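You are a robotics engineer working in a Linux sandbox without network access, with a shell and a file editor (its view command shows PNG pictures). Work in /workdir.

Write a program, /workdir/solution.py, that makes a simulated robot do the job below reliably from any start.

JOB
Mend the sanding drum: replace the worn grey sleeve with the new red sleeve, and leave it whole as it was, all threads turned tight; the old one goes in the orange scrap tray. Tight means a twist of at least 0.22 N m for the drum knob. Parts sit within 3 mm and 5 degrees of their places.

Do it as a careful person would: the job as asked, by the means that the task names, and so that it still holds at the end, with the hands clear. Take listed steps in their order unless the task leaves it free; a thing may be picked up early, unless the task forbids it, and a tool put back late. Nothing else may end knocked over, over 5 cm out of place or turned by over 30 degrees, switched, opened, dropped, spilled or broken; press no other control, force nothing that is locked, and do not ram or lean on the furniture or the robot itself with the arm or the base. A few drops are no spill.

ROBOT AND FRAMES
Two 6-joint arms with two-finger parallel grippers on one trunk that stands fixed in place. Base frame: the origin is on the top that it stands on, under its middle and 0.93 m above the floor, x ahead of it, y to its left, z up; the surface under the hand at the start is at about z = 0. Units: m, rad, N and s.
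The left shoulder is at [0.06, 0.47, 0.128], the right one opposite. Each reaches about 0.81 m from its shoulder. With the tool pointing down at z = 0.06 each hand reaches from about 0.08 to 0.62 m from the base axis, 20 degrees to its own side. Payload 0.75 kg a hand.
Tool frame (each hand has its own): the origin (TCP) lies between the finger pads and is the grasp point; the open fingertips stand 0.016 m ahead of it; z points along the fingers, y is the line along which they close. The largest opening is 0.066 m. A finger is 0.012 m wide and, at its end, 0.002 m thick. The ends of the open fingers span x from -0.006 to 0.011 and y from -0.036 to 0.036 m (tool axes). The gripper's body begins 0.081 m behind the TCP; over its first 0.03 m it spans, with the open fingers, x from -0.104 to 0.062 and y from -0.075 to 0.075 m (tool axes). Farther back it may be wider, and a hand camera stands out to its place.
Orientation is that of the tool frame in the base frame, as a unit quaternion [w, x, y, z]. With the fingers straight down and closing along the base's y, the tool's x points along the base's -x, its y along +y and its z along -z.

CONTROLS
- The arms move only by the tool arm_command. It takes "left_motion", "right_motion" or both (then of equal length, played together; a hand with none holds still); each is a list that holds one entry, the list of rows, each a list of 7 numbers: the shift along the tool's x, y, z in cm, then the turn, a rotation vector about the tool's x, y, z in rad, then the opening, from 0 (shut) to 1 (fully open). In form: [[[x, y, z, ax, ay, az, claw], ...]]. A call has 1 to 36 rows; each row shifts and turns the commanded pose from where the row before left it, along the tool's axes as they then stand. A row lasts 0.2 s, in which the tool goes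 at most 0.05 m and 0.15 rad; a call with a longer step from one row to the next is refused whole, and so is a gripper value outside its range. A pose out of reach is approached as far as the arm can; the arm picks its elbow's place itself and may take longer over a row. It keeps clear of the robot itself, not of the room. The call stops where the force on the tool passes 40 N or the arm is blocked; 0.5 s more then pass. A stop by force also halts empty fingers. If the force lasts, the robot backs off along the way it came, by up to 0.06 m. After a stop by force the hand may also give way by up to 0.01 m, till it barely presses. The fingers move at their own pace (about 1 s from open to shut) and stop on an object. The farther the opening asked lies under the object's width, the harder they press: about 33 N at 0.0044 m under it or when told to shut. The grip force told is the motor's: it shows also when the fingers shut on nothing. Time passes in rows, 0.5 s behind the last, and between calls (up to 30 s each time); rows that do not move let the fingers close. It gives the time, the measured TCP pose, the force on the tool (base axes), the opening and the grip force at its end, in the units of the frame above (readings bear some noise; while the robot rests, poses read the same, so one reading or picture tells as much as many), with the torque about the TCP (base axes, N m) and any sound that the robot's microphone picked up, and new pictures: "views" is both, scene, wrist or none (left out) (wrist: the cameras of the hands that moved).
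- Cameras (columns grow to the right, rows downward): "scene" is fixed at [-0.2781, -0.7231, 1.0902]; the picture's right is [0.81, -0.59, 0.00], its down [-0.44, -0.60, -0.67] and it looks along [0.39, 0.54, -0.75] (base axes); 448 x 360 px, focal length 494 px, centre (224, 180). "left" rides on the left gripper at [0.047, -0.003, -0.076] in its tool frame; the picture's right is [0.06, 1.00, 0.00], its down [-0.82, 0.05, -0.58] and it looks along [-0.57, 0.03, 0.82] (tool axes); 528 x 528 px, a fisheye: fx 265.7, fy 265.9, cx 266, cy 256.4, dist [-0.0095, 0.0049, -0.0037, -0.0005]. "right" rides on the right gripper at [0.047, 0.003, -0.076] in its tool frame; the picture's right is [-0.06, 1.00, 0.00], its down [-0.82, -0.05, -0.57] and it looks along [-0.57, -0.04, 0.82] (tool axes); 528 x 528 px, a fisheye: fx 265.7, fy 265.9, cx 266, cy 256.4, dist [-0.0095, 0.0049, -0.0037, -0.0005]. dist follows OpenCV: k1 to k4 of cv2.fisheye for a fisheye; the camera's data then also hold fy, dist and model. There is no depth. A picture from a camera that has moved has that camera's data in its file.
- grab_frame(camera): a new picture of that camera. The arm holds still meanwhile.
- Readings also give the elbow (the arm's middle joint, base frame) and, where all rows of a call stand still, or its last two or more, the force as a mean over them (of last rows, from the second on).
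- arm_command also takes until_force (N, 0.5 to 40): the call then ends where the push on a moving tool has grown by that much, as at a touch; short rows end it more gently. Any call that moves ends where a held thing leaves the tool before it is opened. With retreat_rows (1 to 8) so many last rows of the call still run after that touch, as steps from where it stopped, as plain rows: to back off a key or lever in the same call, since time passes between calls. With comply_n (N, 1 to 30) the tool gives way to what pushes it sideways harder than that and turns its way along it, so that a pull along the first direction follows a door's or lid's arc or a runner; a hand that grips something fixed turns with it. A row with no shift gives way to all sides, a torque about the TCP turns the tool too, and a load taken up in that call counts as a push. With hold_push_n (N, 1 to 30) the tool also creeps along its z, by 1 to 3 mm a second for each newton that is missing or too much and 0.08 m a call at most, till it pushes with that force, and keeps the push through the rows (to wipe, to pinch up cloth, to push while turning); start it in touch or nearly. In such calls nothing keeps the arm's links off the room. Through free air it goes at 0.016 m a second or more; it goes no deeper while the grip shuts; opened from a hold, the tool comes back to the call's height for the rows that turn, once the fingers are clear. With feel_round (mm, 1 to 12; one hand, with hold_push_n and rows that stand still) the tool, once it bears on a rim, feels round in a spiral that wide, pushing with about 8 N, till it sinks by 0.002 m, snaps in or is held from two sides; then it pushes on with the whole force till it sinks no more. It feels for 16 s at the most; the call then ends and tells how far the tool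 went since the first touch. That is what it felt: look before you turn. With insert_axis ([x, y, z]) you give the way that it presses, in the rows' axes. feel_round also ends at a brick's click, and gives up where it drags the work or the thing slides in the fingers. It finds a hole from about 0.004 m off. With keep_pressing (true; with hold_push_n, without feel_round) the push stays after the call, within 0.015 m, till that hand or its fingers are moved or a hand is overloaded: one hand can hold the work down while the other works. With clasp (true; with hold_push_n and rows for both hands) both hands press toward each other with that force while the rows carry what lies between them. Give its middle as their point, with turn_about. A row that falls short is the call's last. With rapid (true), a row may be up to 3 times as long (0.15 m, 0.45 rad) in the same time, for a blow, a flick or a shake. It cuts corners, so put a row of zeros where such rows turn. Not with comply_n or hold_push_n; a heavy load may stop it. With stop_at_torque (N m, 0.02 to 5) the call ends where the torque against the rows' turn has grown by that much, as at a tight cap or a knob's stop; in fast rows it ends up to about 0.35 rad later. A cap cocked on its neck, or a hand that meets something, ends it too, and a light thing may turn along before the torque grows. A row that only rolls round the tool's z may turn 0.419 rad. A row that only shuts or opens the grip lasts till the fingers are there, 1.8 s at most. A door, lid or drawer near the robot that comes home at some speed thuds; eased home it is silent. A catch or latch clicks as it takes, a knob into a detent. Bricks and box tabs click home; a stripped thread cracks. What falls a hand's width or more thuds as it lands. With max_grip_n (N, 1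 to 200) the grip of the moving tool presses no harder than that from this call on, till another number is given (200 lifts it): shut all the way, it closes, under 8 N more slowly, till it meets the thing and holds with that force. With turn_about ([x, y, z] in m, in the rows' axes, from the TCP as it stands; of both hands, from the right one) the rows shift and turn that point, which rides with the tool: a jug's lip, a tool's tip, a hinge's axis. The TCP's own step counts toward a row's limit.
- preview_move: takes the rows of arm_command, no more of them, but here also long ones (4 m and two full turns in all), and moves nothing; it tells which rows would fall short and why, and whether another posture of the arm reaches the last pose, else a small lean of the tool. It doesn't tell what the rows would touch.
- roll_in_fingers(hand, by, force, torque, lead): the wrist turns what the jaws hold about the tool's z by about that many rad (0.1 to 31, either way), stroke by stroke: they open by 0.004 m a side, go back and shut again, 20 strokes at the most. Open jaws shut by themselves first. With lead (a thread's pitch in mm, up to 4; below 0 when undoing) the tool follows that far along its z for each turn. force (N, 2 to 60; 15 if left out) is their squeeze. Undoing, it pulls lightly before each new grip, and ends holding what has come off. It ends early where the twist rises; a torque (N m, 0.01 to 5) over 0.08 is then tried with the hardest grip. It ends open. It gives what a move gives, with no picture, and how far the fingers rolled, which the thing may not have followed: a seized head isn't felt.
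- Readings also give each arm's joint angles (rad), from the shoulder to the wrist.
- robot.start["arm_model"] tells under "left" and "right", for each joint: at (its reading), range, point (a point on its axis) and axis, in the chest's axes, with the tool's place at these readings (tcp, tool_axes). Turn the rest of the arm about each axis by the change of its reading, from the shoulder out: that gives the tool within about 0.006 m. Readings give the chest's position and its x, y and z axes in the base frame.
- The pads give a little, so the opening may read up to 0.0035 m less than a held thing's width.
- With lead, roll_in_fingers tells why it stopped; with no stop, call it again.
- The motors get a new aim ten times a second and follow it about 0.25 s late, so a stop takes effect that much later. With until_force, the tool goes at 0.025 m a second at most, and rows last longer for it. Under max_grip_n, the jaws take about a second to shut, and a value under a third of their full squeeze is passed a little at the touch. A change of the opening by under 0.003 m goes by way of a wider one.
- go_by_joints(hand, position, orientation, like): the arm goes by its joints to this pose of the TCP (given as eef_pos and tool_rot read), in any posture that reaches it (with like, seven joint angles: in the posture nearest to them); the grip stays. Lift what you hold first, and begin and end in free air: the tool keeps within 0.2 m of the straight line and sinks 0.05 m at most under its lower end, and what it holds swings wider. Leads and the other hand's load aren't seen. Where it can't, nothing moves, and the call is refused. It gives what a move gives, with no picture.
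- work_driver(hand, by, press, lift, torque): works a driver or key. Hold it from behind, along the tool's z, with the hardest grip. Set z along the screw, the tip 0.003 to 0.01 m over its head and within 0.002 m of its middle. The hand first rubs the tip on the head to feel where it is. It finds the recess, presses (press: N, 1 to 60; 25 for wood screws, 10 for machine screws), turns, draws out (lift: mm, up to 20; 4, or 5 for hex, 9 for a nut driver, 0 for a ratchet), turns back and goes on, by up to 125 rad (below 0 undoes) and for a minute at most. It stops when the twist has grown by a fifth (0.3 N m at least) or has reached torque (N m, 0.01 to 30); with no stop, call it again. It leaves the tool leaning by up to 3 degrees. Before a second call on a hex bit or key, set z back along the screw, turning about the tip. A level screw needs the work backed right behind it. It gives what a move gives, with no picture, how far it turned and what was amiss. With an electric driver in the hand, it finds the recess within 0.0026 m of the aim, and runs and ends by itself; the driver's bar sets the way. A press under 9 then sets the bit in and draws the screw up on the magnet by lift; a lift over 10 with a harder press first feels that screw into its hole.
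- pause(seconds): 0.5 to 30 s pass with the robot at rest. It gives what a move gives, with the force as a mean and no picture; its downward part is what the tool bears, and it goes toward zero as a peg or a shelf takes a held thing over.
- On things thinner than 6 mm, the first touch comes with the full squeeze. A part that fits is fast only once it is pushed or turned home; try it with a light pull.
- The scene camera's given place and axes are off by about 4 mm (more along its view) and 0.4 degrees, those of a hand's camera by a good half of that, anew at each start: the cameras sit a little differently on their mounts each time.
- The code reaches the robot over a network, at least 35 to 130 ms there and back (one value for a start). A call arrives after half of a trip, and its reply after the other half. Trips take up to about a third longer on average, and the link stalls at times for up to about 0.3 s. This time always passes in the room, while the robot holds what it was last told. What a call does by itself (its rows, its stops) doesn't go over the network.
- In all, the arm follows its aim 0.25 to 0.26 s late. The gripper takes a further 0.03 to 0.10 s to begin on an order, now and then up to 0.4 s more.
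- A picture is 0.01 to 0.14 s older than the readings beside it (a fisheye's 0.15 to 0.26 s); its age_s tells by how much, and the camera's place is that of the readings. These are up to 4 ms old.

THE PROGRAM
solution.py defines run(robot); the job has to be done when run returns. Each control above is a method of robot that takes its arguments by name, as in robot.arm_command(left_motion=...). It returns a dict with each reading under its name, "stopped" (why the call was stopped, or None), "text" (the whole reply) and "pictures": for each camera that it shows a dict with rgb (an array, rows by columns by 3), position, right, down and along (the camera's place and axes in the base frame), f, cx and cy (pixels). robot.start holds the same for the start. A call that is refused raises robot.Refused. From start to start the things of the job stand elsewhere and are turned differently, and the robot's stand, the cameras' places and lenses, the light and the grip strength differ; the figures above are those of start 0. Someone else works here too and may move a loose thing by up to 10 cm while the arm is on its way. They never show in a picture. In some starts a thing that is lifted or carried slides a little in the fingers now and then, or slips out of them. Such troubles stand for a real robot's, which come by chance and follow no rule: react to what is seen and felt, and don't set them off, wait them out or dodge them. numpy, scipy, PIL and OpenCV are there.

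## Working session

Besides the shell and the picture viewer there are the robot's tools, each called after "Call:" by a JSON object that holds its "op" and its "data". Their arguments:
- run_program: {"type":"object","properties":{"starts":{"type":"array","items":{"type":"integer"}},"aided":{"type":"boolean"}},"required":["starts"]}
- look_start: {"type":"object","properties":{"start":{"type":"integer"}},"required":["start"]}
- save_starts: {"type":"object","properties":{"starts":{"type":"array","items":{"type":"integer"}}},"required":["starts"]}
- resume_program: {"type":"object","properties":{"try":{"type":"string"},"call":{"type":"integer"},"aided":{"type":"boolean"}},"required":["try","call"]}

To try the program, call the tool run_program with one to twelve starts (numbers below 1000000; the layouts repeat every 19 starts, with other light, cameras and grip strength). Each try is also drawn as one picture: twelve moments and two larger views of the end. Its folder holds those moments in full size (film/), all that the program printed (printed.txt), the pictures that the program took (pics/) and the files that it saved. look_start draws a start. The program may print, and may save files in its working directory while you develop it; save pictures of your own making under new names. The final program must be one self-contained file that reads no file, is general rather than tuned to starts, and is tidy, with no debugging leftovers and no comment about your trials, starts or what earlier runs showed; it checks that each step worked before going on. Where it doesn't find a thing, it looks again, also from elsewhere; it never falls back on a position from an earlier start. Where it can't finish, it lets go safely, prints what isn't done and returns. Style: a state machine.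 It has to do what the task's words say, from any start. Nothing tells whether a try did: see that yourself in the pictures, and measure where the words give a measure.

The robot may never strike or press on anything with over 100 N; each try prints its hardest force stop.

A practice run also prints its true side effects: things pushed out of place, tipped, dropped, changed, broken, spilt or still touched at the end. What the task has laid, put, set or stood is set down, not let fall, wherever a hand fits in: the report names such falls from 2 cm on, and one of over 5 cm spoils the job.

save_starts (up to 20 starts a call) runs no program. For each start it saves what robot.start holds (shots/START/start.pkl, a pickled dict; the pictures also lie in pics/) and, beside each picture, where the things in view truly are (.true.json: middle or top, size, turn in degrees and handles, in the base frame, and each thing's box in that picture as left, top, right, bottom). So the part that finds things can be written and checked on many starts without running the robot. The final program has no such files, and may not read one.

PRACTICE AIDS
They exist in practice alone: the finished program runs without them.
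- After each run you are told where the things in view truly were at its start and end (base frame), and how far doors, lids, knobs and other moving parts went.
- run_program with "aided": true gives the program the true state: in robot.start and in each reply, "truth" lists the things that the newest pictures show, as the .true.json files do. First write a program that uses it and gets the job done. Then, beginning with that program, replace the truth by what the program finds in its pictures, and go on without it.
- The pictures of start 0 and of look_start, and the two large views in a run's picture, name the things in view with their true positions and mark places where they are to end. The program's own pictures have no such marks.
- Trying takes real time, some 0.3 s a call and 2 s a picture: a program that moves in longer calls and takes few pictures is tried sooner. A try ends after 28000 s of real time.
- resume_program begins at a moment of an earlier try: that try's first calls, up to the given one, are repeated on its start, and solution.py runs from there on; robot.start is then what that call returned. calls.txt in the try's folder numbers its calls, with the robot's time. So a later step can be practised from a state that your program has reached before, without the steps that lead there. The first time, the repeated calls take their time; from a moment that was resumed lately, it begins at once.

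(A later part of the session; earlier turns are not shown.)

```bash
cd /workdir && cat src/3_arm.py src/4_plan.py
```

```text
# ---------------------------------------------------------------- arms

class Trouble(Exception):
    """A step did not go as it should."""


class Arm:
    """One arm and its camera. Its true pose is the pose read plus an offset that the pictures measure."""

    JOINTS = [0, 1, 3, 4, 5, 6]
    TRAIL = np.array([0.004, 0.021, 0.006, 0.004, 0.005, 0.004])   # of each joint behind its aim
    STRETCH = 0.599                     # longest way from shoulder to wrist that is used
    ROLL_LIMIT = 2.95
    WIDEST = 0.066

    def __init__(self, robot, side):
        self.robot, self.side = robot, side
        self.sign = 1 if side == 'left' else -1
        model, chest = robot.start['arm_model'][side], np.array(robot.start['chest position'])
        at, axes, points = (np.array(model[key])[self.JOINTS] for key in ('at', 'axis', 'point'))
        self.tcp, self.tool = model['tcp'] + chest, orthonormal(np.transpose(model['tool_axes']))
        self.senses = np.r_[np.ones(5), -np.sign(axes[5] @ self.tool[:, 2])]     # both last joints count alike
        self.zero, self.axes, self.points = at * self.senses, unit(axes) * self.senses[:, None], points + chest
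        self.shoulder, self.wrist = self.points[1], (self.points[4] - self.tcp) @ self.tool
        self.read(robot.start)
        self.aim, self.trail, self.claw = self.q, self.TRAIL, 1.0
        self.shift, self.twist = np.zeros(3), np.zeros(3)          # the offset, in the arm's upright plane
        self.mounts, self.located_at = [], None

    def read(self, reply):
        self.q = np.array(reply[self.side + '_joint angles'])[self.JOINTS] * self.senses
        self.read_p = np.array(reply[self.side + '_eef_pos'])
        self.read_R = Rotation.from_quat(np.roll(reply[self.side + '_tool_rot'], -1)).as_matrix()
        self.opening = reply[self.side + '_opening']
        self.torque = abs(np.dot(reply[self.side + '_torque'], self.read_R[:, 2]))

    def bearing(self, p):
        return np.arctan2(p[..., 1] - self.shoulder[1], p[..., 0] - self.shoulder[0])

    def plane(self, p):
        return rot(UP * self.bearing(p))

    @property
    def p(self):
        return self.read_p + self.plane(self.read_p) @ self.shift

    @property
    def R(self):
        return rot(self.plane(self.read_p) @ self.twist) @ self.read_R

    # kinematics

    def forward(self, q):
        """The tool's pose and the Jacobian at these joint angles."""
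        R, t, axes, points = np.eye(3), np.zeros(3), [], []
        for axis, point, angle in zip(self.axes, self.points, q - self.zero):
            axes.append(R @ axis)
            points.append(R @ point + t)
            turn = rot(axis * angle)
            t, R = t + R @ (point - turn @ point), R @ turn
        p, axes = R @ self.tcp + t, np.array(axes)
        return p, R @ self.tool, np.vstack([np.cross(axes, p - points).T, axes.T])

    def inverse(self, p, R, q):
        for _ in range(40):
            now_p, now_R, J = self.forward(q)
            error = np.r_[p - now_p, rotvec(R @ now_R.T)]
            if np.abs(error).max() < 1e-5:
                return q
            step = np.linalg.solve(J.T @ J + 1e-6 * np.eye(6), J.T @ error)
            q = q + step * min(1, 0.3 / np.abs(step).max())
            q[2] = max(q[2], 0.1)
        raise Trouble('a pose is out of reach')

    def spare(self, p, R):
        """How much farther the arm could stretch at this pose (or at these points)."""
        plane = self.plane(p.reshape(-1, 3).mean(0))
        wrist = p - plane @ self.shift + rot(-plane @ self.twist) @ R @ self.wrist
        return self.STRETCH - np.linalg.norm(wrist - self.shoulder, axis=-1)

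    def reaching(self, p, R, point=np.zeros(3)):
        """The pose that brings this point of the tool to p; where the arm is too short, the tool leans outward."""
        for lean in np.arange(0, 0.9, 0.005):
            leaning = rot(-self.plane(p)[:, 1] * lean) @ R
            if self.spare(p - leaning @ point, leaning) >= 0:
                break
        return p - leaning @ point, leaning

    def joints_for(self, p, R, q):
        """Joint angles near q for a true pose."""
        (p, R), plane = self.reaching(p, R), self.plane(p)
        model_p, model_R, _ = self.forward(self.q)
        return self.inverse(p - plane @ self.shift + model_p - self.read_p,
                            rot(-plane @ self.twist) @ R @ self.read_R.T @ model_R, q)

    def manages(self, p, yaw, lean):
        """Whether the wrist can lean the tool so, at p and on the way down to it, clear of its stops."""
        high, R = at_height(p, TRAVEL_Z), down(yaw, lean)
        if self.spare(np.array([p, high]), R).min() < 0.005 or apart(p + R @ self.wrist, self.shoulder) < 0.2:
            return False
        q = self.joints_for(high, down(self.bearing(p)), self.zero) + [0, 0, 0, 0, 0, wrap(yaw - self.bearing(p))]
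        for pose in ((high, down(yaw)), (high, down(yaw, lean / 2)), (high, R), (p, R)):
            q = self.joints_for(*pose, q)
            if not (abs(q[3]) < 1.5 and 0.4 < q[4] < 2.12 and abs(q[5]) < 2.8):
                return False
        return True

    # motion

    def send(self, rows, **options):
        """Play rows of shifts and turns; returns why the arm stopped short, or None."""
        for first in range(0, len(rows), 36):
            motion = [[*map(float, row), self.claw] for row in rows[first:first + 36]]
            reply = self.robot.arm_command(**{self.side + '_motion': [motion]}, **options)
            self.read(reply)
            if reply['stopped']:
                self.aim = self.q
                return reply['stopped']
        return None

    def move(self, *poses, step=0.025, touching=False):
        """Go through these poses in straight lines; with touching, something may end the move early."""
        path, p0, R0 = [self.q], self.p, self.R
        for p, R in poses:
            M = R0.T @ R
            roll = np.arctan2(M[1, 0] - M[0, 1], M[0, 0] + M[1, 1])
            swing = rotvec(M @ rot(-UP * roll))
            last_joint = path[-1][5] - roll - self.bearing(p) + self.bearing(p0)
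            roll += last_joint - wrap(last_joint)
            n = int(max(np.linalg.norm(p - p0) / step, np.hypot(np.linalg.norm(swing), roll) / 0.12)) + 1
            for u in np.r_[np.arange(1, n), [n - 0.4, n - 0.12, n] if n > 2 else n] / n:
                path.append(self.joints_for(p0 + (p - p0) * u, R0 @ rot(swing * u) @ rot(UP * roll * u), path[-1]))
            p0, R0 = p, R
        self.follow(path[1:], touching)

    def follow(self, path, touching):
        """Lead each joint along the path by as much as its friction will hold it back."""
        start = reached = self.q
        before = lead = self.aim - self.q
        way, run, aims = np.zeros(6), np.zeros(6), [self.aim]
        for q in path:
            moves = np.abs(q - reached) > 0.0012
            new_way = np.where(moves, np.sign(q - reached), way)
            run = np.where(new_way == way, run, 0) + np.abs(q - reached) * moves
            way, reached = new_way, np.where(moves, q, reached)
            lead = np.where(moves, way * self.trail, lead)
            aims.append(reached + lead)
        poses, rows = [self.forward(q)[:2] for q in aims], []
        for (a, A), (b, B) in zip(poses, poses[1:]):
            turn = rotvec(A.T @ B)
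            n = int(max(np.linalg.norm(b - a) / 0.048, np.linalg.norm(turn) / 0.148)) + 1
            rows += [np.r_[(b - a) @ A @ rot(turn * k / n) * 100, turn] / n for k in range(n)]
        stopped = self.send(rows + [np.zeros(6)])
        if stopped and not touching:
            raise Trouble(f'the {self.side} arm stopped: {stopped}')
        lead = np.zeros(6) if stopped else aims[-1] - self.q
        if not touching:
            slid = (run > 0.006) & (np.abs(self.q - start) > 0.002)
            learnt = np.clip(self.trail + 0.25 * (way * lead - self.trail), 0.5 * self.TRAIL, 1.8 * self.TRAIL)
            self.trail = np.where(slid & (way * before < -0.6 * self.trail), learnt, self.trail)
            lead = np.where(slid, way * self.trail, np.clip(lead, -self.trail, self.trail))
        self.aim = self.q + lead

    def settle(self, p, R, within=0.0007, tries=5):
        """Correct the pose in small moves till the readings agree with it."""
        for _ in range(tries):
            turn = np.linalg.norm(rotvec(self.R @ R.T)) if self.spare(p, R) > 0 else 0
            if apart(self.p, p) < within and abs(self.p[2] - p[2]) < max(within, 0.0015) and turn < 0.015:
                return
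            self.move((p, R), step=0.01)

    def roll(self, angle, step=0.4, **options):
        """Turn about the fingers, clockwise seen from behind them; returns why it stopped short, or None."""
        n = int(abs(angle) / step) + 1
        self.aim = self.aim - [0, 0, 0, 0, 0, angle]
        return self.send([np.r_[np.zeros(5), angle / n]] * n + [np.zeros(6)], **options)

    def wait(self, rows=3):
        self.send([np.zeros(6)] * rows)

    def jaws(self, width):
        self.claw = min(width / self.WIDEST, 1.0)
        self.wait()
        if self.opening < width - 0.003:
            self.wait()
        self.aim = self.q + np.clip(self.aim - self.q, -self.trail, self.trail)

    # camera

    def snap(self):
        return self.robot.grab_frame(camera=self.side)['pictures'][self.side]

    def calibrate(self, picture):
        """Find how the camera sits on the hand; the fingers must be open and empty."""
        self.mounts.append(View(picture).fit_mount(self.read_p, self.read_R, self.opening))
        best = max(quality for _, _, quality in self.mounts)
        good = [(t, R) for t, R, quality in self.mounts if quality > best - 0.1]
        self.mount_t = np.median([t for t, _ in good], 0)
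        self.mount_R = orthonormal(np.median([R for _, R in good], 0))

    def view_from(self, picture, p, R, opening):
        view = View(picture)
        view.t, view.R = p + R @ self.mount_t, R @ self.mount_R
        view.hide_fingers(p, R, opening)
        return view

    def tool_in(self, view):
        R = view.R @ self.mount_R.T
        return view.t - R @ self.mount_t, R

    def adopt(self, view, read_p, read_R):
        """Take the offset from a located view and the readings that went with it."""
        (p, R), plane = self.tool_in(view), self.plane(read_p)
        self.shift, self.twist = (p - read_p) @ plane, rotvec(R @ read_R.T) @ plane
        self.located_at = read_p

    def look(self, board):
        """A new view, located against the board; the arm's offset is renewed from it."""
        picture = self.snap()
        view = self.view_from(picture, self.p, self.R, self.opening)
        guess = view.t, view.R
        doubt = 0.008 + 0.1 * np.linalg.norm(self.read_p - self.located_at)
        if board.locate(view, min(doubt, 0.04)) >= 25:
            self.adopt(view, self.read_p, self.read_R)
        else:
            view.t, view.R = guess
        return view


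# ---------------------------------------------------------------- where and how to take hold

PINCH = np.array([0.002, 0.0, 0.012])   # the point of the tool that goes onto a part's axis

# For each part: height of the pinch point, its width in the fingers, and the opening to come and go with.
Hold = namedtuple('Hold', 'height width opening')
HOLDS = {**dict.fromkeys(SLEEVES, Hold(0.021, 0.0495, 0.066)),
         'washer': Hold(0.0095, 0.024, 0.042), 'knob': Hold(0.0135, 0.0345, 0.056)}

# One carrying of a part: the arm, its lean, its yaw at both ends, and where to ('stand', 'tray' or a point).
Leg = namedtuple('Leg', 'cost arm lean yaw_from yaw_to to')

HAND = np.concatenate([
    grid([-0.003, 0.008], [-0.036, 0.036], [0.017]),
    grid([-0.014, 0.015], [-0.049, 0.049], [-0.015]),
    grid([-0.026, 0.021], [-0.065, -0.035, 0.035, 0.065], [-0.046]),
    grid([0.03, 0.065], [-0.02, 0.02], [-0.06]),
    grid(np.linspace(-0.104, 0.062, 7), np.linspace(-0.075, 0.075, 6), [-0.081])])
HAND_AND_WRIST = np.concatenate([HAND, HAND[-42:] - UP * 0.03, grid(span(0.05, 0.025), span(0.05, 0.025), [-0.15, -0.2])])


def grasp_point(name, p, R):
    """Where the TCP must be, with the tool turned as R, to hold the part that stands at p."""
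    return p + UP * HOLDS[name].height - R @ (PINCH * [name != 'knob', 1, 1])


def pinch_of(name, fit):
    """The point at which to take a fallen part: by its widest, but a level washer by its hub."""
    height = {'knob': 0.017, 'washer': 0.0012 if tilt_of(fit.R) > 0.5 else 0.0095}.get(name, 0.019)
    p = fit.on_axis(height)
    return at_height(p, max(p[2], fit.middle[2] - fit.shape.depth(fit.R) + 0.009))


class Planner:
    """Chooses the arm, the hold and any stop on the way for carrying one part."""

    YAWS = np.radians(np.arange(-120, 121, 15))
    LEANS = (0.0, 0.15, 0.3, 0.45, 0.6)
    LEAN_BACK, LEAN_FORTH = -0.65, 1.0                             # beyond these the hand's body meets the ground
    BLOCKS = {'stand': ((0.062, 0.015), (0.027, 0.15)), 'tray': ((0.072, 0.028),),
              'washer': ((0.026, 0.012),), 'knob': ((0.022, 0.023),),
              **dict.fromkeys(SLEEVES, ((0.026, 0.038),))}         # radius and height

    def __init__(self, arms, board, things, name):
        self.arms, self.board, self.name = arms, board, name
        self.things = {key: pose[0] for key, pose in things.items() if key != name}
        spots = board.spots(0.02, 0.04)
        room = {'stand': 0.11, 'tray': 0.115}
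        self.spots = spots[np.all([apart(spots, p) > room.get(key, 0.085) for key, p in self.things.items()], 0)]

    def clearance(self, tcps, R, within, hand=HAND):
        """The hand's least distance from the other things, the robot's mast and what stands behind the board."""
        X = tcps[:, None] + hand @ R.T
        beyond = (X - self.board.p) @ self.board.R[:, 1] * np.sign(self.board.R[0, 1]) - BOARD_HALF[1]
        gaps = [apart(X, np.zeros(2)) - 0.045, 0.02 + 0.55 * X[..., 2] - beyond]
        gaps += [np.maximum(apart(X, p) - radius, X[..., 2] - p[2] - height)
                 for key, p in self.things.items() if key != within for radius, height in self.BLOCKS[key]]
        return np.min(gaps, (0, 2))

    def costs(self, points, within=None):
        """For each arm and lean: the cost of holding the part at each of the points, and the best yaw."""
        table = {}
        for lean in self.LEANS:
            rows = {arm: [] for arm in self.arms}
            for yaw in self.YAWS:
                R = down(yaw, lean)
                tcps = grasp_point(self.name, points, R)
                gap = self.clearance(tcps, R, within)
                common = (3 * lean + 10 * (lean > 0.3 and self.name not in SLEEVES) + 0.4 * abs(yaw)
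                          + 40 * np.maximum(0.025 - gap, 0) + 100 * (gap < 0.003))
                for arm in self.arms:
                    if within == 'stand':
                        spare = arm.spare(at_height(tcps[0], 0.17)[None], R)
                        cost = common + 5 * lean + 100 * (lean > (0.3 if self.name in SLEEVES else 0))
                    else:
                        spare = arm.spare(tcps + UP * 0.03, R)
                        cost = common + 100 * (spare < 0.005)
                    rows[arm].append(cost + 50 * np.maximum(0.025 - spare, 0)
                                     + 100 * (np.abs(wrap(yaw - arm.bearing(points))) > 2.4))
            for arm in self.arms:
                table[arm, lean] = np.min(rows[arm], 0), self.YAWS[np.argmin(rows[arm], 0)]
        return table

    def route(self, source, goal, direct=True, held=None):
        """The first leg of the best way; source and goal are each a point and the thing it lies within.

        Without direct, the part is to wait on the board first. held is the arm and lean that have it now.
        """
        start, end = (self.costs(p[None], within) for p, within in (source, goal))
        if held:
            start = {held: ([0.0], [0.0])}
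        legs = [Leg(start[key][0][0] + end[key][0][0], *key, start[key][1][0], end[key][1][0], goal[1])
                for key in start if direct]
        if len(self.spots) and min([leg.cost for leg in legs] + [np.inf]) > 2:
            stop = self.costs(self.spots)
            onward = np.min([stop[key][0] + end[key][0] for key in end], 0) + 2 + apart(self.spots, goal[0])
            if not direct:
                onward = onward - 1.5 * np.minimum(np.abs(self.spots[:, 1]), 0.2)
            for key in start:
                cost = start[key][0][0] + stop[key][0] + onward
                k = cost.argmin()
                legs.append(Leg(cost[k], *key, start[key][1][0], stop[key][1][k], self.spots[k]))
        best = min(legs, key=lambda leg: leg.cost, default=None)
        if best is None or best.cost > 90:
            raise Trouble(f'there is no way to carry the {self.name}')
        return best

    def righting(self, pinch, axis, within):
        """The way to take up a fallen part and turn it most nearly upright: the arm, its yaw and its two leans."""
        ways = []
        for yaw in np.arctan2(axis[1], axis[0]) + np.radians(np.arange(0, 360, 15)):
            ahead, across, up = axis @ rot(UP * yaw)
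            tilts = np.arctan2(ahead, up) + np.array([-1, 0, 1]) * np.pi * (1 if self.name in SLEEVES else 2)
            for lean in span(-self.LEAN_BACK, 0.13):
                R = down(yaw, lean)
                gap = self.clearance((pinch - R @ PINCH)[None], R, within, HAND_AND_WRIST)[0]
                for tilt in tilts[:3 * (gap > -0.002)]:
                    last = np.clip(lean + tilt, self.LEAN_BACK, self.LEAN_FORTH)
                    cost = (10 * abs(lean + tilt - last) + 30 * across ** 2 + abs(lean) + last ** 2
                            + 100 * max(0.02 - gap, 0))
                    ways.append((cost, yaw, lean, last))
        for _, yaw, lean, last in sorted(ways):
            for arm in sorted(self.arms, key=lambda arm: apart(pinch, arm.shoulder)):
                if arm.manages(pinch - down(yaw, lean) @ PINCH, yaw, lean):
                    return arm, yaw, lean, last
        raise Trouble(f'there is no way to take up the {self.name}')

    def room_to_lean(self, arm, lean):
        """A free spot and a yaw at which the arm can lean so; if it may be, with room for a second turn."""
        tcps = self.spots + UP * 0.03
        for back in (self.LEAN_BACK, lean):
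            ways = []
            for yaw in np.radians(np.arange(-180, 180, 15)):
                gap = np.minimum(*[self.clearance(tcps, down(yaw, way), None, HAND_AND_WRIST) for way in (lean, back)])
                cost = 8 * np.maximum(0.04 - gap, 0) + np.maximum(0.08 - self.board.margin(tcps), 0) + 0.02 * abs(yaw)
                ways += [(cost[k], k, yaw) for k in np.flatnonzero(gap > 0.008)]
            for _, k, yaw in sorted(ways):
                if arm.manages(tcps[k], yaw, lean) and any(each.manages(tcps[k], yaw, back) for each in self.arms):
                    return self.spots[k], yaw
        raise Trouble(f'there is no room to stand the {self.name} up')
```

```bash
cd /workdir && sed -n 1,380p src/5_job.py
```

```text
# ---------------------------------------------------------------- the job

HOME = np.array([0.33, 0.45, 0.23])     # of the left hand; the right one's is opposite
FIRST_LOOKS = ((0.26, 0.16), (0.34, 0.13))
FURTHER_LOOKS = ((0.2, 0.3), (0.42, 0.3))

SPANNER = 0.0362                        # opening that drives the knob's flats without dragging the stand
STROKE_START = 2.43                     # last joint's angle that leaves room for five sixths of a turn
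LOOSE_RISE = 0.0061                     # the knob stands this far over its seat in the thread's first turn
SNUG_RISE = 0.0012                      # and this far when a stroke may bring it onto the washer
TWIST_ENOUGH, TWIST_AMPLE = 0.38, 0.58  # as read, with the wrist's friction; more would turn the stand
MOST_STEPS, MOST_TROUBLES = 60, 20


def headroom(p):
    """How high the hand may go here: things hang from the wall over the sides of the bench."""
    return 0.29 if abs(p[1]) < 0.26 else 0.24


class Job:
    """The state machine. A state is a method that does one step, checks it and returns the next state."""

    def __init__(self, robot):
        self.robot = robot
        self.arms = [Arm(robot, side) for side in ('left', 'right')]
        self.arm = self.arms[0]         # the arm at work
        self.board = None
        self.things = {}                # pose of the stand, the tray and each part that is off the stand
        self.missed = {}                # where a thing was not seen while a part was being handled
        self.stack = self.wanted = None  # parts on the stand from below: now, and at the end
        self.part = self.leg = None     # what is being carried, and how
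        self.grip = self.taken = None   # its pose in the tool frame while the fingers hold it: now, and at first
        self.put_R = None               # how the tool is turned to put it down
        self.fallen = None              # sighting of a part that has to be stood up
        self.tight = False
        self.strokes = self.steps = self.troubles = 0
        self.failures = Trouble, robot.Refused, ValueError

    def run(self):
        state = self.find_board
        while state:
            try:
                state = state()
            except self.failures as trouble:
                print(f'Trouble in {state.__name__}: {trouble}')
                self.troubles += 1
                state = self.recover if self.troubles <= MOST_TROUBLES else self.give_up

    # ------------------------------------------------------------ moving about

    def travel(self, arm, p, R):
        """To a height that is clear above and below, across, and on to the pose."""
        top = min(headroom(arm.p), headroom(p))
        poses = [(at_height(q, np.clip(q[2], TRAVEL_Z, top)), S) for q, S in ((arm.p, arm.R), (p, R))
                 if not TRAVEL_Z - 0.01 < q[2] < top + 0.01]
        arm.move(*poses, (p, R), step=0.012 if self.grip and arm is self.arm else 0.03)

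    def go_home(self, arm):
        home = HOME * [1, arm.sign, 1]
        if np.linalg.norm(arm.p - home) > 0.03:
            self.travel(arm, home, down(0))

    def go_home_all(self):
        for arm in sorted(self.arms, key=lambda arm: arm is not self.arm):
            self.go_home(arm)

    def use(self, arm):
        """Put this arm to work, and the other out of its way."""
        self.go_home(self.arms[arm is self.arms[0]])
        self.arm = arm

    def pose_to_put(self, p, R):
        """The tool's pose near R that sets the held part upright on the point p."""
        local_p, local_R = self.grip
        axis = R @ local_R[:, 2]
        R = rot(unit(np.cross(axis, UP)) * np.arccos(np.clip(axis[2], -1, 1))) @ R
        return self.arm.reaching(p, R, local_p)

    def let_go(self):
        self.arm.jaws(HOLDS[self.part].opening)
        self.grip = None

    # ------------------------------------------------------------ seeing

    def look(self):
        return self.arm.look(self.board)

    def shape(self, name):
        if name == 'grey' and self.scrapped():
            return SCRAP
        if name != 'stand' or self.stack is None:
            return SHAPES[name]
        return drum([part for part in self.stack if not (self.grip and part == self.part == 'knob')])

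    def expect(self, view, name, front=()):
        """The thing at its last known pose, with what may hide it."""
        if name != 'stand' and 'stand' in self.things:
            front = [*front, self.expect(view, 'stand')]
        return Sighting(view, self.shape(name), *self.things.get(name, (np.zeros(3), np.eye(3))), front)

    def in_tray(self, p):
        tray_p, tray_R = self.things.get('tray', (UP * np.nan, np.eye(3)))
        return bool(np.all(np.abs((p - tray_p) @ tray_R)[:2] < [0.04, 0.03]))

    def ground(self, p):
        """The point under p on the board or on the table."""
        return at_height(p, MAT_Z * (self.board.margin(p) > 0))

    def floor(self, p):
        """The point under p in the tray or on the ground."""
        return at_height(p, self.things['tray'][0][2] + TRAY_FLOOR) if self.in_tray(p) else self.ground(p)

    def note(self, name, p, R):
        self.things[name] = self.ground(p) if name == 'tray' else self.floor(p), rot(UP * np.arctan2(R[1, 0], R[0, 0]))

    def search(self, view, name, front, beyond):
        """The thing anywhere on the board, or so far beyond it, where no other thing is; or None."""
        behind = self.expect(view, name, front).behind
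        taken = [(p, 0.07 if key == 'stand' else 0.035) for key, (p, _) in self.things.items()
                 if key != name and 'tray' not in (key, name)]
        spots = np.array([self.ground(p) for p in self.board.spots(0.035, -beyond)])
        fits = []
        if name == 'grey' and 'tray' in self.things:
            floor = self.things['tray'][0] + grid([-0.017, 0.017], [-0.017, 0.017], [TRAY_FLOOR])
            fits = [fit for fit in find(view, SCRAP, floor, behind) if self.in_tray(fit.p)]
        for fit in fits or find(view, SHAPES[name], spots, behind):
            if all(apart(fit.p, p) > room for p, room in taken) and not (name == self.part and toppled(name, fit)):
                self.note(name, fit.p, fit.R)
                return fit
        return None

    def search_fallen(self, view, name, least):
        """The part where it has toppled over or has come to rest on the stand; or None."""
        stand = self.things['stand'][0]
        spots = np.array([self.floor(p) for p in self.board.spots(0.008, -0.1)])
        spots[apart(spots, stand) < 0.062, 2] += 0.015
        free = np.all([apart(spots, p) > 0.035 for key, (p, _) in self.things.items() if key != 'tray'], 0)
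        top = stand + grid(span(0.016, 0.008), span(0.016, 0.008), [entry_of(name) - 0.023])
        for fit in find_fallen(view, FALLEN[name], np.vstack([spots[free], top]), self.expect(view, name).behind):
            way = apart(fit.middle, stand)
            standing = way > 0.075 and tilt_of(fit.R) < 0.2
            threaded = name == 'knob' and 'washer' in self.stack and way < 0.012 and abs(fit.R[2, 2]) > 0.96
            if fit.agree > least:
                return None if standing or threaded else fit
        return None

    def track(self, view, name, front=(), heights=(0.0,)):
        """The thing at about its last place, which is noted anew; if it is gone it is forgotten."""
        expected = self.expect(view, name, front)
        fit = expected.search_level(0.006, heights, turn=0.12)
        if not fit.sure(1.15) or apart(fit.p, expected.p) > 0.005:
            fit = max(fit, expected.search_level(0.016, heights, turn=0.5), key=Sighting.score)
        unmoved = fit.agree > 0.68 and fit.match()[0] > 0.05 and apart(fit.p, expected.p) < 0.005
        if not (unmoved or fit.sure()):
            del self.things[name]
            return None
        self.note(name, fit.p, fit.R)
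        return fit

    def sight(self, view, name, front=(), heights=(0.0,)):
        fit = self.track(view, name, front, heights)
        if fit is None:
            raise Trouble(f'the {name} is not where it was')
        return fit

    def look_round(self, view, near, front=()):
        """See that the things around a point are in their places, but for one just missed and found there."""
        for name, (p, R) in list(self.things.items()):
            in_sight = apart(p, near) < 0.2 and self.expect(view, name, front).exposed() > 0.7
            if in_sight and not self.track(view, name, front):
                before, self.missed[name, self.part] = self.missed.get((name, self.part)), p
                if before is None or apart(before, p) > 0.01:
                    raise Trouble(f'the {name} is not where it was')
                self.things[name] = p, R

    def knob_on(self, stand):
        """The knob on the stand, and how far it stands over its seat; None if it is not there."""
        guess = Sighting(stand.view, SHAPES['knob'], stand.on_axis(SEATS[3] + 0.004))
        fit = guess.search(grid(span(0.001, 0.0005), span(0.001, 0.0005), span(0.006, 0.0015)),
                           np.outer(span(0.5, 0.1), UP), [0.0005, 0.0005, 0.004, 0.01, 0.01, 0.1])
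        there = fit.sure() or fit.agree > 0.9 and fit.exposed() > 0.7
        return (fit, fit.p[2] - self.things['stand'][0][2] - SEATS[3]) if there else (None, None)

    def sight_part(self, view):
        """Where the part to be taken stands, on the board or on the stand, and how it is turned."""
        if self.part not in self.stack:
            fit = self.sight(view, self.part)
            return at_height(fit.p, self.things[self.part][0][2]), fit.R
        stand = self.sight(view, 'stand')
        seat = at_height(stand.on_axis(SEATS[self.stack.index(self.part)]), self.place_of(self.part)[0][2])
        if self.part != 'knob':
            return seat, np.eye(3)
        knob, rise = self.knob_on(stand)
        if knob is None:
            raise Trouble('the knob is not on the stand')
        return seat + UP * rise, knob.R

    def see_held(self, view):
        """The part in the fingers; its pose in the tool frame is noted."""
        arm, shape = self.arm, SHAPES[self.part]
        if abs(arm.opening - HOLDS[self.part].width) > 0.007:
            raise Trouble(f'the {self.part} has left the fingers')
        core = [Sighting(view, BARE_STAND, self.things['stand'][0])] if 'stand' in self.things else []
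        guess = Sighting(view, shape, arm.p + arm.R @ self.grip[0], arm.R @ self.grip[1], core)
        sight_axes = arm.R @ rot([0, -0.46, 0])
        sigma = [0.004, 0.001, 0.004, 0.02, 0.15, 0.1 if shape.period else 1e-4]
        fit = Sighting(view, shape, guess.p, guess.R, core).refine(sigma, arm.R)
        for far, enough in ((1, 0.9), (2.5, 0.62)):
            if fit.agree < enough:
                shifts = grid(span(0.007 * far, 0.0006), span(0.0006, 0.0006), span(0.008 * far, 0.002))
                turns = np.outer(span(0.24 * far, 0.06), arm.R[:, 1])
                other = guess.search(shifts @ sight_axes.T, turns, sigma, arm.R)
                fit = other if other.agree > fit.agree + 0.04 else fit
        if fit.agree < 0.62:
            raise Trouble(f'the {self.part} does not sit right in the fingers')
        self.grip = (fit.p - arm.p) @ arm.R, arm.R.T @ fit.R
        return fit

    def held_over_stand(self, heights=(0.0,)):
        """The stand, and where the held part's underside is from the middle of the stand's foot."""
        view = self.look()
        held = self.see_held(view)
        stand = self.sight(view, 'stand', [held], heights)
        height = held.p[2] - stand.p[2]
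        return stand, held.p - stand.on_axis(height) + UP * height

    # ------------------------------------------------------------ states: finding things

    def find_board(self):
        """Look from above with both hands, and fix the board where the two arms agree it is."""
        shots = []
        for arm in self.arms:
            arm.calibrate(self.robot.start['pictures'][arm.side])
        for looks in (FIRST_LOOKS, FURTHER_LOOKS):
            for arm in self.arms:
                self.use(arm)
                arm.jaws(arm.WIDEST)
                for x, y in looks:
                    self.travel(arm, np.array([x, y * arm.sign, headroom((x, y))]), down(0))
                    picture = arm.snap()
                    arm.calibrate(picture)
                    shots.append((arm, picture, arm.read_p, arm.read_R, arm.opening))

            def locate_all(board):
                views = [arm.view_from(*shot) for arm, *shot in shots]
                return np.array([board.locate(view, 0.07) for view in views]), views, board

            boards = [board for arm, *shot in shots for board in Board.search(arm.view_from(*shot))[:2]]
            counts, views, board = max(map(locate_all, boards), key=lambda found: found[0].sum())
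            good = np.flatnonzero(counts > 140)
            if {shots[k][0] for k in good} == set(self.arms):
                break
        else:
            raise Trouble('the kit board is not in sight')
        seen = np.array([complex(*shots[k][0].tool_in(views[k])[0][:2]) for k in good])
        read = np.array([complex(*shots[k][2][:2]) for k in good])
        turn = np.angle(np.vdot(seen - seen.mean(), read - read.mean()))
        centre = read.mean() + (complex(*board.p[:2]) - seen.mean()) * np.exp(1j * turn)
        counts, views, self.board = locate_all(Board(centre.real, centre.imag, board.yaw + turn))
        for k in good[np.argsort(counts[good])]:
            shots[k][0].adopt(views[k], *shots[k][2:4])
        return self.survey

    def overviews(self):
        """Views from several places above the board, by each hand in turn or by the one that holds a part."""
        for x, y in ((-0.01, 0.15), (0.09, 0.17), (-0.08, 0.1), (0.02, 0.3), (0.0, 0.02)):
            for arm in [self.arm] if self.grip else sorted(self.arms, key=lambda arm: arm is not self.arm):
                self.use(arm)
                p = max(self.board.p[0] + x, 0.19), self.board.p[1] + y * arm.sign
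                self.travel(arm, at_height(p, headroom(p)), down(0, self.leg.lean if self.grip else 0))
                view = self.look()
                yield view, [self.see_held(view)] if self.grip else []

    def read_stack(self, stand):
        """The parts on the stand, from below: each shows its colour, and the top one adds to the outline."""
        def fit(stack):
            return Sighting(stand.view, drum(stack), self.things['stand'][0]).search_level(0.003)

        def colour(name, seat, *colours):
            return Sighting(stand.view, SHAPES[name], stand.on_axis(seat)).looks('black', *colours)

        stack = list(takewhile(lambda name: name in SLEEVES, [colour('grey', seat, *SLEEVES) for seat in SEATS[:2]]))
        if len(stack) == 2:
            if self.knob_on(fit(stack + ['washer', 'knob']))[0]:
                return stack + ['washer', 'knob']
            stand = fit(stack)
            stack += ['washer'] * (colour('washer', SEATS[2], 'steel') == 'steel')
        while len(stack) > 1 and fit(stack).agree < fit(stack[:-1]).agree - 0.01:
            stack.pop()
        return stack

    def read_stand(self, view, beyond):
        """Find the stand and note what is on it; returns whether this view shows that well."""
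        stand = self.search(view, 'stand', [], beyond)
        if not (stand and 0.11 < apart(stand.p, view.t) < 0.25 and stand.exposed() > 0.9
                and view.shows(stand.on_axis(SEATS[3] + SHAPES['knob'].height))):
            return False
        stack = self.read_stack(stand)
        if self.steps == 0 and sorted(stack) != ['grey', 'knob', 'washer', 'yellow']:
            return False
        self.stack, self.wanted = stack, self.wanted or [name.replace('grey', 'red') for name in stack]
        return True

    def survey(self):
        """Find the stand, what is on it, the tray and all loose parts."""
        stack_read = bool(self.grip)
        for count, (view, front) in enumerate(chain(self.overviews(), self.overviews())):
            beyond = 0.01 if count < 2 else 0.1
            stack_read |= not self.grip and self.read_stand(view, beyond)
            if not stack_read:
                continue
            loose = [name for name in SHAPES if name not in self.stack + [self.part] * bool(self.grip)]
            self.things = {name: self.things[name] for name in loose if name in self.things}
            for name in list(self.things):
                if self.expect(view, name, front).exposed() > 0.7:
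                    self.track(view, name, front)
            lost = [name for name in loose if name not in self.things and not self.search(view, name, front, beyond)]
            if not lost:
                return self.plan
            if not self.grip and set(lost) <= set(FALLEN) and (lost == [self.part] or count > 5):
                self.fallen = self.search_fallen(view, lost[0], 0.88 - 0.012 * count)
                if self.fallen:
                    self.part = lost[0]
                    return self.right_up
        print('Not all things are in sight.')
        return self.give_up

    # ------------------------------------------------------------ states: carrying parts

    def scrapped(self):
        return 'grey' in self.things and self.in_tray(self.things['grey'][0])

    def place_of(self, name):
        """A part's place, and the thing that it lies within."""
        if name in self.stack:
            return self.things['stand'][0] + UP * SEATS[self.stack.index(name)], 'stand'
        return self.things[name][0], 'tray' if self.in_tray(self.things[name][0]) else None

    def plan(self):
        """Choose the next part and its way: down to the worn sleeve, that into the tray, then up again."""
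        self.steps += 1
        if self.steps > MOST_STEPS:
            return self.give_up
        level = len(self.stack)
        in_order = self.stack == self.wanted[:level]
        if not self.grip:
            if not in_order:
                self.part = self.stack[-1]
            elif not self.scrapped():
                self.part = 'grey'
            elif level < len(self.wanted):
                self.part = self.wanted[level]
            elif self.tight:
                return self.inspect
            else:
                self.part = 'knob'
        name = self.part
        if name == 'grey':
            goal = self.things['tray'][0], 'tray'
        else:
            goal = self.things['stand'][0] + UP * SEATS[self.wanted.index(name)], 'stand'
        direct = name == 'grey' or (in_order and self.scrapped() and self.wanted.index(name) in (level, level - 1))
        planner = Planner(self.arms, self.board, self.things, name)
        if self.grip:
            self.leg = planner.route(goal, goal, direct, (self.arm, self.leg.lean))
            return self.deliver
        self.leg = planner.route(self.place_of(name), goal, direct)
        self.use(self.leg.arm)
        self.strokes = 0
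        if name == 'knob' and name in self.stack:
            return self.screw if in_order else self.unscrew
        return self.fetch

    def come_over(self, R):
        """Bring the open hand high over the part, and see that all is still where it was."""
        self.arm.jaws(HOLDS[self.part].opening)
        place = self.place_of(self.part)[0]
        self.travel(self.arm, at_height(grasp_point(self.part, place, R), TRAVEL_Z), R)
```

```bash
cd /workdir && sed -n 380,730p src/5_job.py
```

```text
        self.travel(self.arm, at_height(grasp_point(self.part, place, R), TRAVEL_Z), R)
        self.look_round(self.look(), place)

    def close_in(self, R):
        """Lower the open fingers to just over the part, look again, and go down round it."""
        arm, name = self.arm, self.part
        place = self.place_of(name)[0]
        over = UP * (SHAPES[name].height - HOLDS[name].height + 0.013 + 0.008 * (name == 'knob' and name in self.stack))
        arm.move((grasp_point(name, place, R) + over, R))
        p, turned = self.sight_part(self.look())
        if name == 'knob':
            R = self.square_to(turned, R)
        goal = grasp_point(name, p, R)
        arm.settle(goal + over - UP * 0.002, R, within=0.002, tries=3)
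        arm.move((goal, R), step=0.006)
        arm.settle(goal, R, within=0.001)
        if abs(arm.p[2] - goal[2]) > 0.004:
            raise Trouble(f'the fingers do not get down round the {name}')
        return p, turned

    @staticmethod
    def square_to(knob_R, R):
        """The tool's turn near R at which the fingers meet two flats of the knob."""
        return rot(UP * wrap(np.arctan2(knob_R[1, 0], knob_R[0, 0]) - yaw_of(R), np.pi / 3)) @ R

    def take_hold(self, p, turned):
        """Shut the fingers on the part that stands at p."""
        arm = self.arm
        arm.jaws(0)
        if abs(arm.opening - HOLDS[self.part].width) > 0.004:
            raise Trouble(f'the fingers have missed the {self.part}')
        local_p = (p - arm.p) @ arm.R
        local_R = arm.R.T @ turned
        self.grip = self.taken = local_p - [0, (local_p + local_R @ SHAPES[self.part].middle)[1], 0], local_R

    def has_slid(self):
        (p, R), (p0, R0) = self.grip, self.taken
        return np.linalg.norm(p - p0) > 0.005 or tilt_of(R0.T @ R) > 0.08

    def fetch(self):
        R = down(self.leg.yaw_from, self.leg.lean)
        self.come_over(R)
        self.take_hold(*self.close_in(R))
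        return self.lift

    def lift(self):
        """Raise the part straight up, off the stand or the board, and see that it has come along."""
        arm, name = self.arm, self.part
        if name in self.stack:
            clear = self.things['stand'][0][2] + entry_of(name) + 0.003
            self.stack, self.tight = self.stack[:-1], False
        else:
            clear = self.things.pop(name)[0][2] + 0.008
        p, R = arm.p, arm.R
        for _ in range(3):
            arm.move((at_height(p, clear + 0.01 - (R @ self.grip[0])[2]), R), step=0.005)
            if self.see_held(self.look()).p[2] > clear:
                return self.deliver
        raise Trouble(f'the {name} does not come up')

    def target(self):
        to = self.leg.to
        return self.things[to][0] + UP * TRAY_FLOOR * (to == 'tray') if isinstance(to, str) else to

    def deliver(self):
        """Carry the part to high over its place, and see that the place is as it was."""
        place = self.target()
        p, R = self.pose_to_put(place, down(self.leg.yaw_to, self.leg.lean))
        if self.part == 'knob' and self.bound_for('stand'):
            p, R = self.pose_to_put(place, down(self.arm.bearing(place) + STROKE_START))
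        self.travel(self.arm, at_height(p, TRAVEL_Z), R)
        view = self.look()
        self.look_round(view, place, [self.see_held(view)])
        self.put_R = R
        return self.fit if self.bound_for('stand') else self.set_down

    def bound_for(self, name):
        return isinstance(self.leg.to, str) and self.leg.to == name

    def lower_and_release(self, place):
        arm = self.arm
        arm.settle(*self.pose_to_put(place + UP * 0.008, self.put_R), within=0.004, tries=2)
        p, R = self.pose_to_put(place, self.put_R)
        for beyond in (0.001, 0.004):
            if arm.p[2] > p[2] + 0.003:
                arm.move((at_height(arm.p, p[2] - beyond), R), step=0.003, touching=True)
        self.note(self.part, arm.p + arm.R @ self.grip[0], arm.R @ self.grip[1])
        self.let_go()
        arm.move((arm.p + UP * 0.06, arm.R), step=0.012)

    def set_down(self):
        """Stand the part on the board or in the tray, and see that it stands there."""
        place = self.target()
        self.arm.move(self.pose_to_put(place + UP * 0.015, self.put_R), step=0.012)
        self.see_held(self.look())
        self.lower_and_release(place)
        self.sight(self.look(), self.part)
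        return self.plan

    def fit(self):
        """Line the part up with the stand's axis and slide it down to its seat."""
        arm, name = self.arm, self.part
        entry = entry_of(name)
        within = 0.0013 if name in SLEEVES else 0.0007
        hover = self.pose_to_put(self.things['stand'][0] + UP * (entry + 0.005), self.put_R)
        for _ in range(5):
            arm.move((hover[0] + UP * 0.002, hover[1]), step=0.008)
            for _ in range(4):
                arm.settle(*hover, within=within)
                stand, offset = self.held_over_stand()
                hover = self.pose_to_put(stand.on_axis(entry + 0.003), self.put_R)
                upright = tilt_of(arm.R @ self.grip[1]) < 0.04 or arm.spare(*hover) < 0.002
                if np.hypot(*offset[:2]) < 1.3 * within and offset[2] < entry + 0.006 and upright:
                    break
            arm.move((at_height(arm.p, hover[0][2] - 0.0105), hover[1]), step=0.002, touching=True)
            stand, offset = self.held_over_stand()
            if offset[2] < entry - (0.002 if name == 'knob' else 0.0035):
                break
        else:
            raise Trouble(f'the {name} does not go onto the stand')
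        if name == 'knob':
            self.stack = self.stack + [name]
            self.strokes = 0
            return self.screw
        seat, beyond = SEATS[len(self.stack)], 0.001
        for allowed in (0.003, 0.0045, 0.006):
            arm.move(self.pose_to_put(stand.on_axis(seat - beyond), self.put_R), step=0.004, touching=True)
            stand, offset = self.held_over_stand()
            if offset[2] < seat + allowed:
                break
            beyond = min(beyond + offset[2] - seat, 0.008)
        else:
            raise Trouble(f'the {name} does not go down to its seat')
        self.stack = self.stack + [name]
        self.let_go()
        arm.move((at_height(arm.p, TRAVEL_Z), arm.R), step=0.012)
        self.sight(self.look(), 'stand')
        return self.plan

    # ------------------------------------------------------------ states: a part that has fallen

    def take_fallen(self, yaw, lean):
        """Come down on the fallen part with the hand leaning, looking again on the way, and shut the fingers."""
        arm, name, fit, R = self.arm, self.part, self.fallen, down(yaw, lean)
        goal = pinch_of(name, fit) - R @ PINCH
        arm.jaws(arm.WIDEST)
        self.travel(arm, at_height(goal, TRAVEL_Z), down(yaw))
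        arm.move((at_height(goal, TRAVEL_Z), R))
        for over, reach in ((0.07, 0.016), (0.035, 0.006)):
            arm.move((goal + UP * over, R), step=0.012)
            view = self.look()
            guess = Sighting(view, fit.shape, fit.p, fit.R, self.expect(view, name).behind)
            fit = guess.search(grid(*[span(reach, 0.0015)] * 3), np.zeros((1, 3)), np.repeat([0.003, 0.1], 3))
            if fit.agree < 0.5:
                raise Trouble(f'the {name} does not lie where it seemed to')
            goal = pinch_of(name, fit) - R @ PINCH
        arm.settle(goal + UP * 0.03, R, within=0.002, tries=3)
        for _ in range(2):
            arm.move((goal, R), step=0.005, touching=True)
        arm.jaws(0)
        if arm.opening < 0.01:
            raise Trouble(f'the fingers have missed the {name}')
        return (fit.middle - arm.p) @ arm.R * [1, 0, 1], arm.R.T @ fit.R

    def right_up(self):
        """Take up the fallen part and set it on a free spot, turned as far upright as the hand can lean."""
        self.steps += 1
        if self.steps > MOST_STEPS:
            return self.give_up
        planner = Planner(self.arms, self.board, self.things, self.part)
        pinch = pinch_of(self.part, self.fallen)
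        arm, yaw, lean, last_lean = planner.righting(pinch, self.fallen.R[:, 2], self.in_tray(pinch) and 'tray')
        spot, last_yaw = planner.room_to_lean(arm, last_lean)
        self.use(arm)
        middle, turned = self.take_fallen(yaw, lean)
        arm.move((at_height(arm.p, TRAVEL_Z), arm.R), (at_height(arm.p, TRAVEL_Z), down(yaw)), step=0.008)
        R = down(last_yaw, last_lean)
        p = spot + UP * self.fallen.shape.depth(R @ turned) - R @ middle
        high = at_height(p, TRAVEL_Z)
        arm.move((high, down(last_yaw)), (high, R), (p + UP * 0.04, R), step=0.012)
        self.look()
        arm.settle(p + UP * 0.01, R, within=0.003, tries=2)
        arm.move((p, R), step=0.003, touching=True)
        arm.jaws(arm.WIDEST)
        arm.move((high, R), (high, down(last_yaw)), step=0.012)
        return self.survey

    # ------------------------------------------------------------ states: the knob

    def centre_on_knob(self, within):
        """Look, and set the open fingers square round the knob; returns its pose."""
        arm = self.arm
        p, turned = self.sight_part(self.look())
        R = down(yaw_of(arm.R))
        R = self.square_to(turned, R) if within < 0.001 else R
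        arm.settle(grasp_point('knob', p, R), R, within)
        return p, turned

    def reach_knob(self, way):
        """Set the open fingers round the knob, wound back to turn it that way; returns its pose and rise."""
        arm = self.arm
        self.strokes += 1
        if self.strokes > 24:
            raise Trouble('the knob turns without end')
        seat = self.place_of('knob')[0]
        if apart(arm.p, seat) > 0.015 or arm.p[2] > seat[2] + 0.045:
            self.come_over(down(0))
            arm.roll(arm.q[5] - way * STROKE_START)
            p, turned = self.close_in(down(yaw_of(arm.R)))
        else:
            self.let_go()
            self.centre_on_knob(0.003)
            arm.roll(arm.q[5] - way * STROKE_START)
            p, turned = self.centre_on_knob(0.0008)
        return p, turned, p[2] - seat[2]

    def bear_down(self, p, turned):
        """Hold the knob firmly and lean on it a little, so that the thread takes and the stand stays put."""
        self.take_hold(p, turned)
        self.arm.move((self.arm.p - UP * 0.0025, self.arm.R), step=0.002, touching=True)

    def holds_square(self):
        """Whether the held knob's axis is that of the wrist."""
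        p, R = self.grip
        return np.hypot(*p[:2]) < 0.002 and np.hypot(*R[:2, 2]) < 0.045

    def unscrew(self):
        """One stroke that undoes the knob; at the thread's end with a firm hold and a try to lift it."""
        arm = self.arm
        p, turned, rise = self.reach_knob(-1)
        last = rise > LOOSE_RISE - 0.0015 * (self.strokes > 8)
        if last or rise < SNUG_RISE and self.strokes > 3:
            self.take_hold(p, turned)
        else:
            arm.jaws(SPANNER)
        if arm.roll(arm.q[5] - arm.ROLL_LIMIT, step=0.3, stop_at_torque=0.7) or not last:
            return self.unscrew
        low = arm.p, arm.R
        arm.move((arm.p + UP * 0.008, arm.R), step=0.002, touching=True)
        if self.held_over_stand(heights=(0, 0.004, 0.008))[1][2] > SEATS[3] + 0.0105:
            return self.lift
        arm.move(low, step=0.002, touching=True)
        return self.unscrew

    def screw(self):
        """One stroke that runs the knob down, with a firm hold at the thread's start and near the seat."""
        arm, rise = self.arm, LOOSE_RISE
        if not (self.grip and self.holds_square() and arm.q[5] > 0):
            p, turned, rise = self.reach_knob(1)
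            if rise > 0.004 and self.strokes > 8:
                self.strokes = 0
                return self.unscrew
            if SNUG_RISE < rise < LOOSE_RISE:
                arm.jaws(SPANNER)
            else:
                self.bear_down(p, turned)
        stopped = arm.roll(arm.q[5] + arm.ROLL_LIMIT, step=0.3, stop_at_torque=0.22)
        if rise >= LOOSE_RISE:
            offset = self.held_over_stand()[1]
            if offset[2] > STUD_TOP - 0.0015 or np.hypot(*offset[:2]) > 0.003:
                self.stack = self.stack[:-1]
                raise Trouble('the knob has come off the stud')
        return self.tighten if stopped or arm.torque > 0.2 else self.screw

    def tighten(self):
        """Turn the seated knob on in small steps till the twist is well over what is asked."""
        arm = self.arm
        p, turned, rise = self.reach_knob(1)
        if rise > SNUG_RISE:
            return self.screw
        self.bear_down(p, turned)
        width, loaded, slipping = arm.opening, 0, False
        while arm.q[5] > 0.3 - arm.ROLL_LIMIT and not self.tight and not slipping:
            stopped = arm.roll(0.25 if arm.torque < 0.15 else 0.1, step=0.06)
            loaded += arm.torque > TWIST_ENOUGH
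            slipping = stopped or arm.opening > width + 0.002
            self.tight = arm.torque > TWIST_AMPLE or loaded >= (1 if slipping else 4)
        self.let_go()
        return self.plan if self.tight else self.tighten

    # ------------------------------------------------------------ states: the end

    def inspect(self):
        """See that the drum is whole with its knob down, and that the worn sleeve is in the tray."""
        arm = self.arm
        arm.move((at_height(arm.p, TRAVEL_Z), arm.R), step=0.012)
        knob, rise = self.knob_on(self.sight(self.look(), 'stand'))
        if knob is None or rise > 0.0025:
            self.tight = False
            raise Trouble('the knob is not down on its seat')
        for view, _ in self.overviews():
            if min(self.expect(view, name).exposed() for name in ('tray', 'grey')) > 0.8:
                self.sight(view, 'tray')
                self.sight(view, 'grey')
                break
        return self.finish if self.scrapped() else self.plan

    def finish(self):
        self.go_home_all()
        print('Done: the drum has its new sleeve, the knob is tight and the worn sleeve is in the tray.')

    def get_clear(self):
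        """Let go of all but a part that is being carried, and go straight up."""
        arm = self.arm
        if self.part and (not self.grip or self.part in self.stack or arm.opening < 0.01):
            self.let_go()
        arm.move((at_height(arm.p, TRAVEL_Z), arm.R), step=0.008)

    def put_aside(self):
        """Set down on a free spot whatever the hand holds."""
        if self.grip:
            here = self.ground(self.arm.p), None
            planner = Planner(self.arms, self.board, self.things, self.part)
            leg = planner.route(here, here, False, (self.arm, self.leg.lean))
            p, self.put_R = self.pose_to_put(leg.to + UP * 0.03, down(leg.yaw_to, leg.lean))
            self.travel(self.arm, p, self.put_R)
            self.lower_and_release(leg.to)

    def recover(self):
        """Get clear, put down a part that sits badly in the fingers, and take stock anew."""
        if self.board is None:
            return self.find_board
        self.get_clear()
        if self.grip:
            try:
                self.see_held(self.look())
                if not self.has_slid():
                    return self.survey
            except Trouble:
                self.get_clear()
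            self.put_aside()
        return self.survey

    def give_up(self):
        """Put down what is held, get the hands clear and tell what is left to do."""
        for step in (self.get_clear, self.put_aside, self.go_home_all):
            try:
                step()
            except self.failures as trouble:
                print(f'Trouble in {step.__name__}: {trouble}')
        stack = self.stack or []
        left = [f'put the {name} on the drum' for name in self.wanted or ['red'] if name not in stack]
        left += ['tighten the knob'] * (not self.tight) + ['put the grey in the tray'] * (not self.scrapped())
        print('Not done:', '; '.join(left) or 'the last check')


def run(robot):
    Job(robot).run()
```

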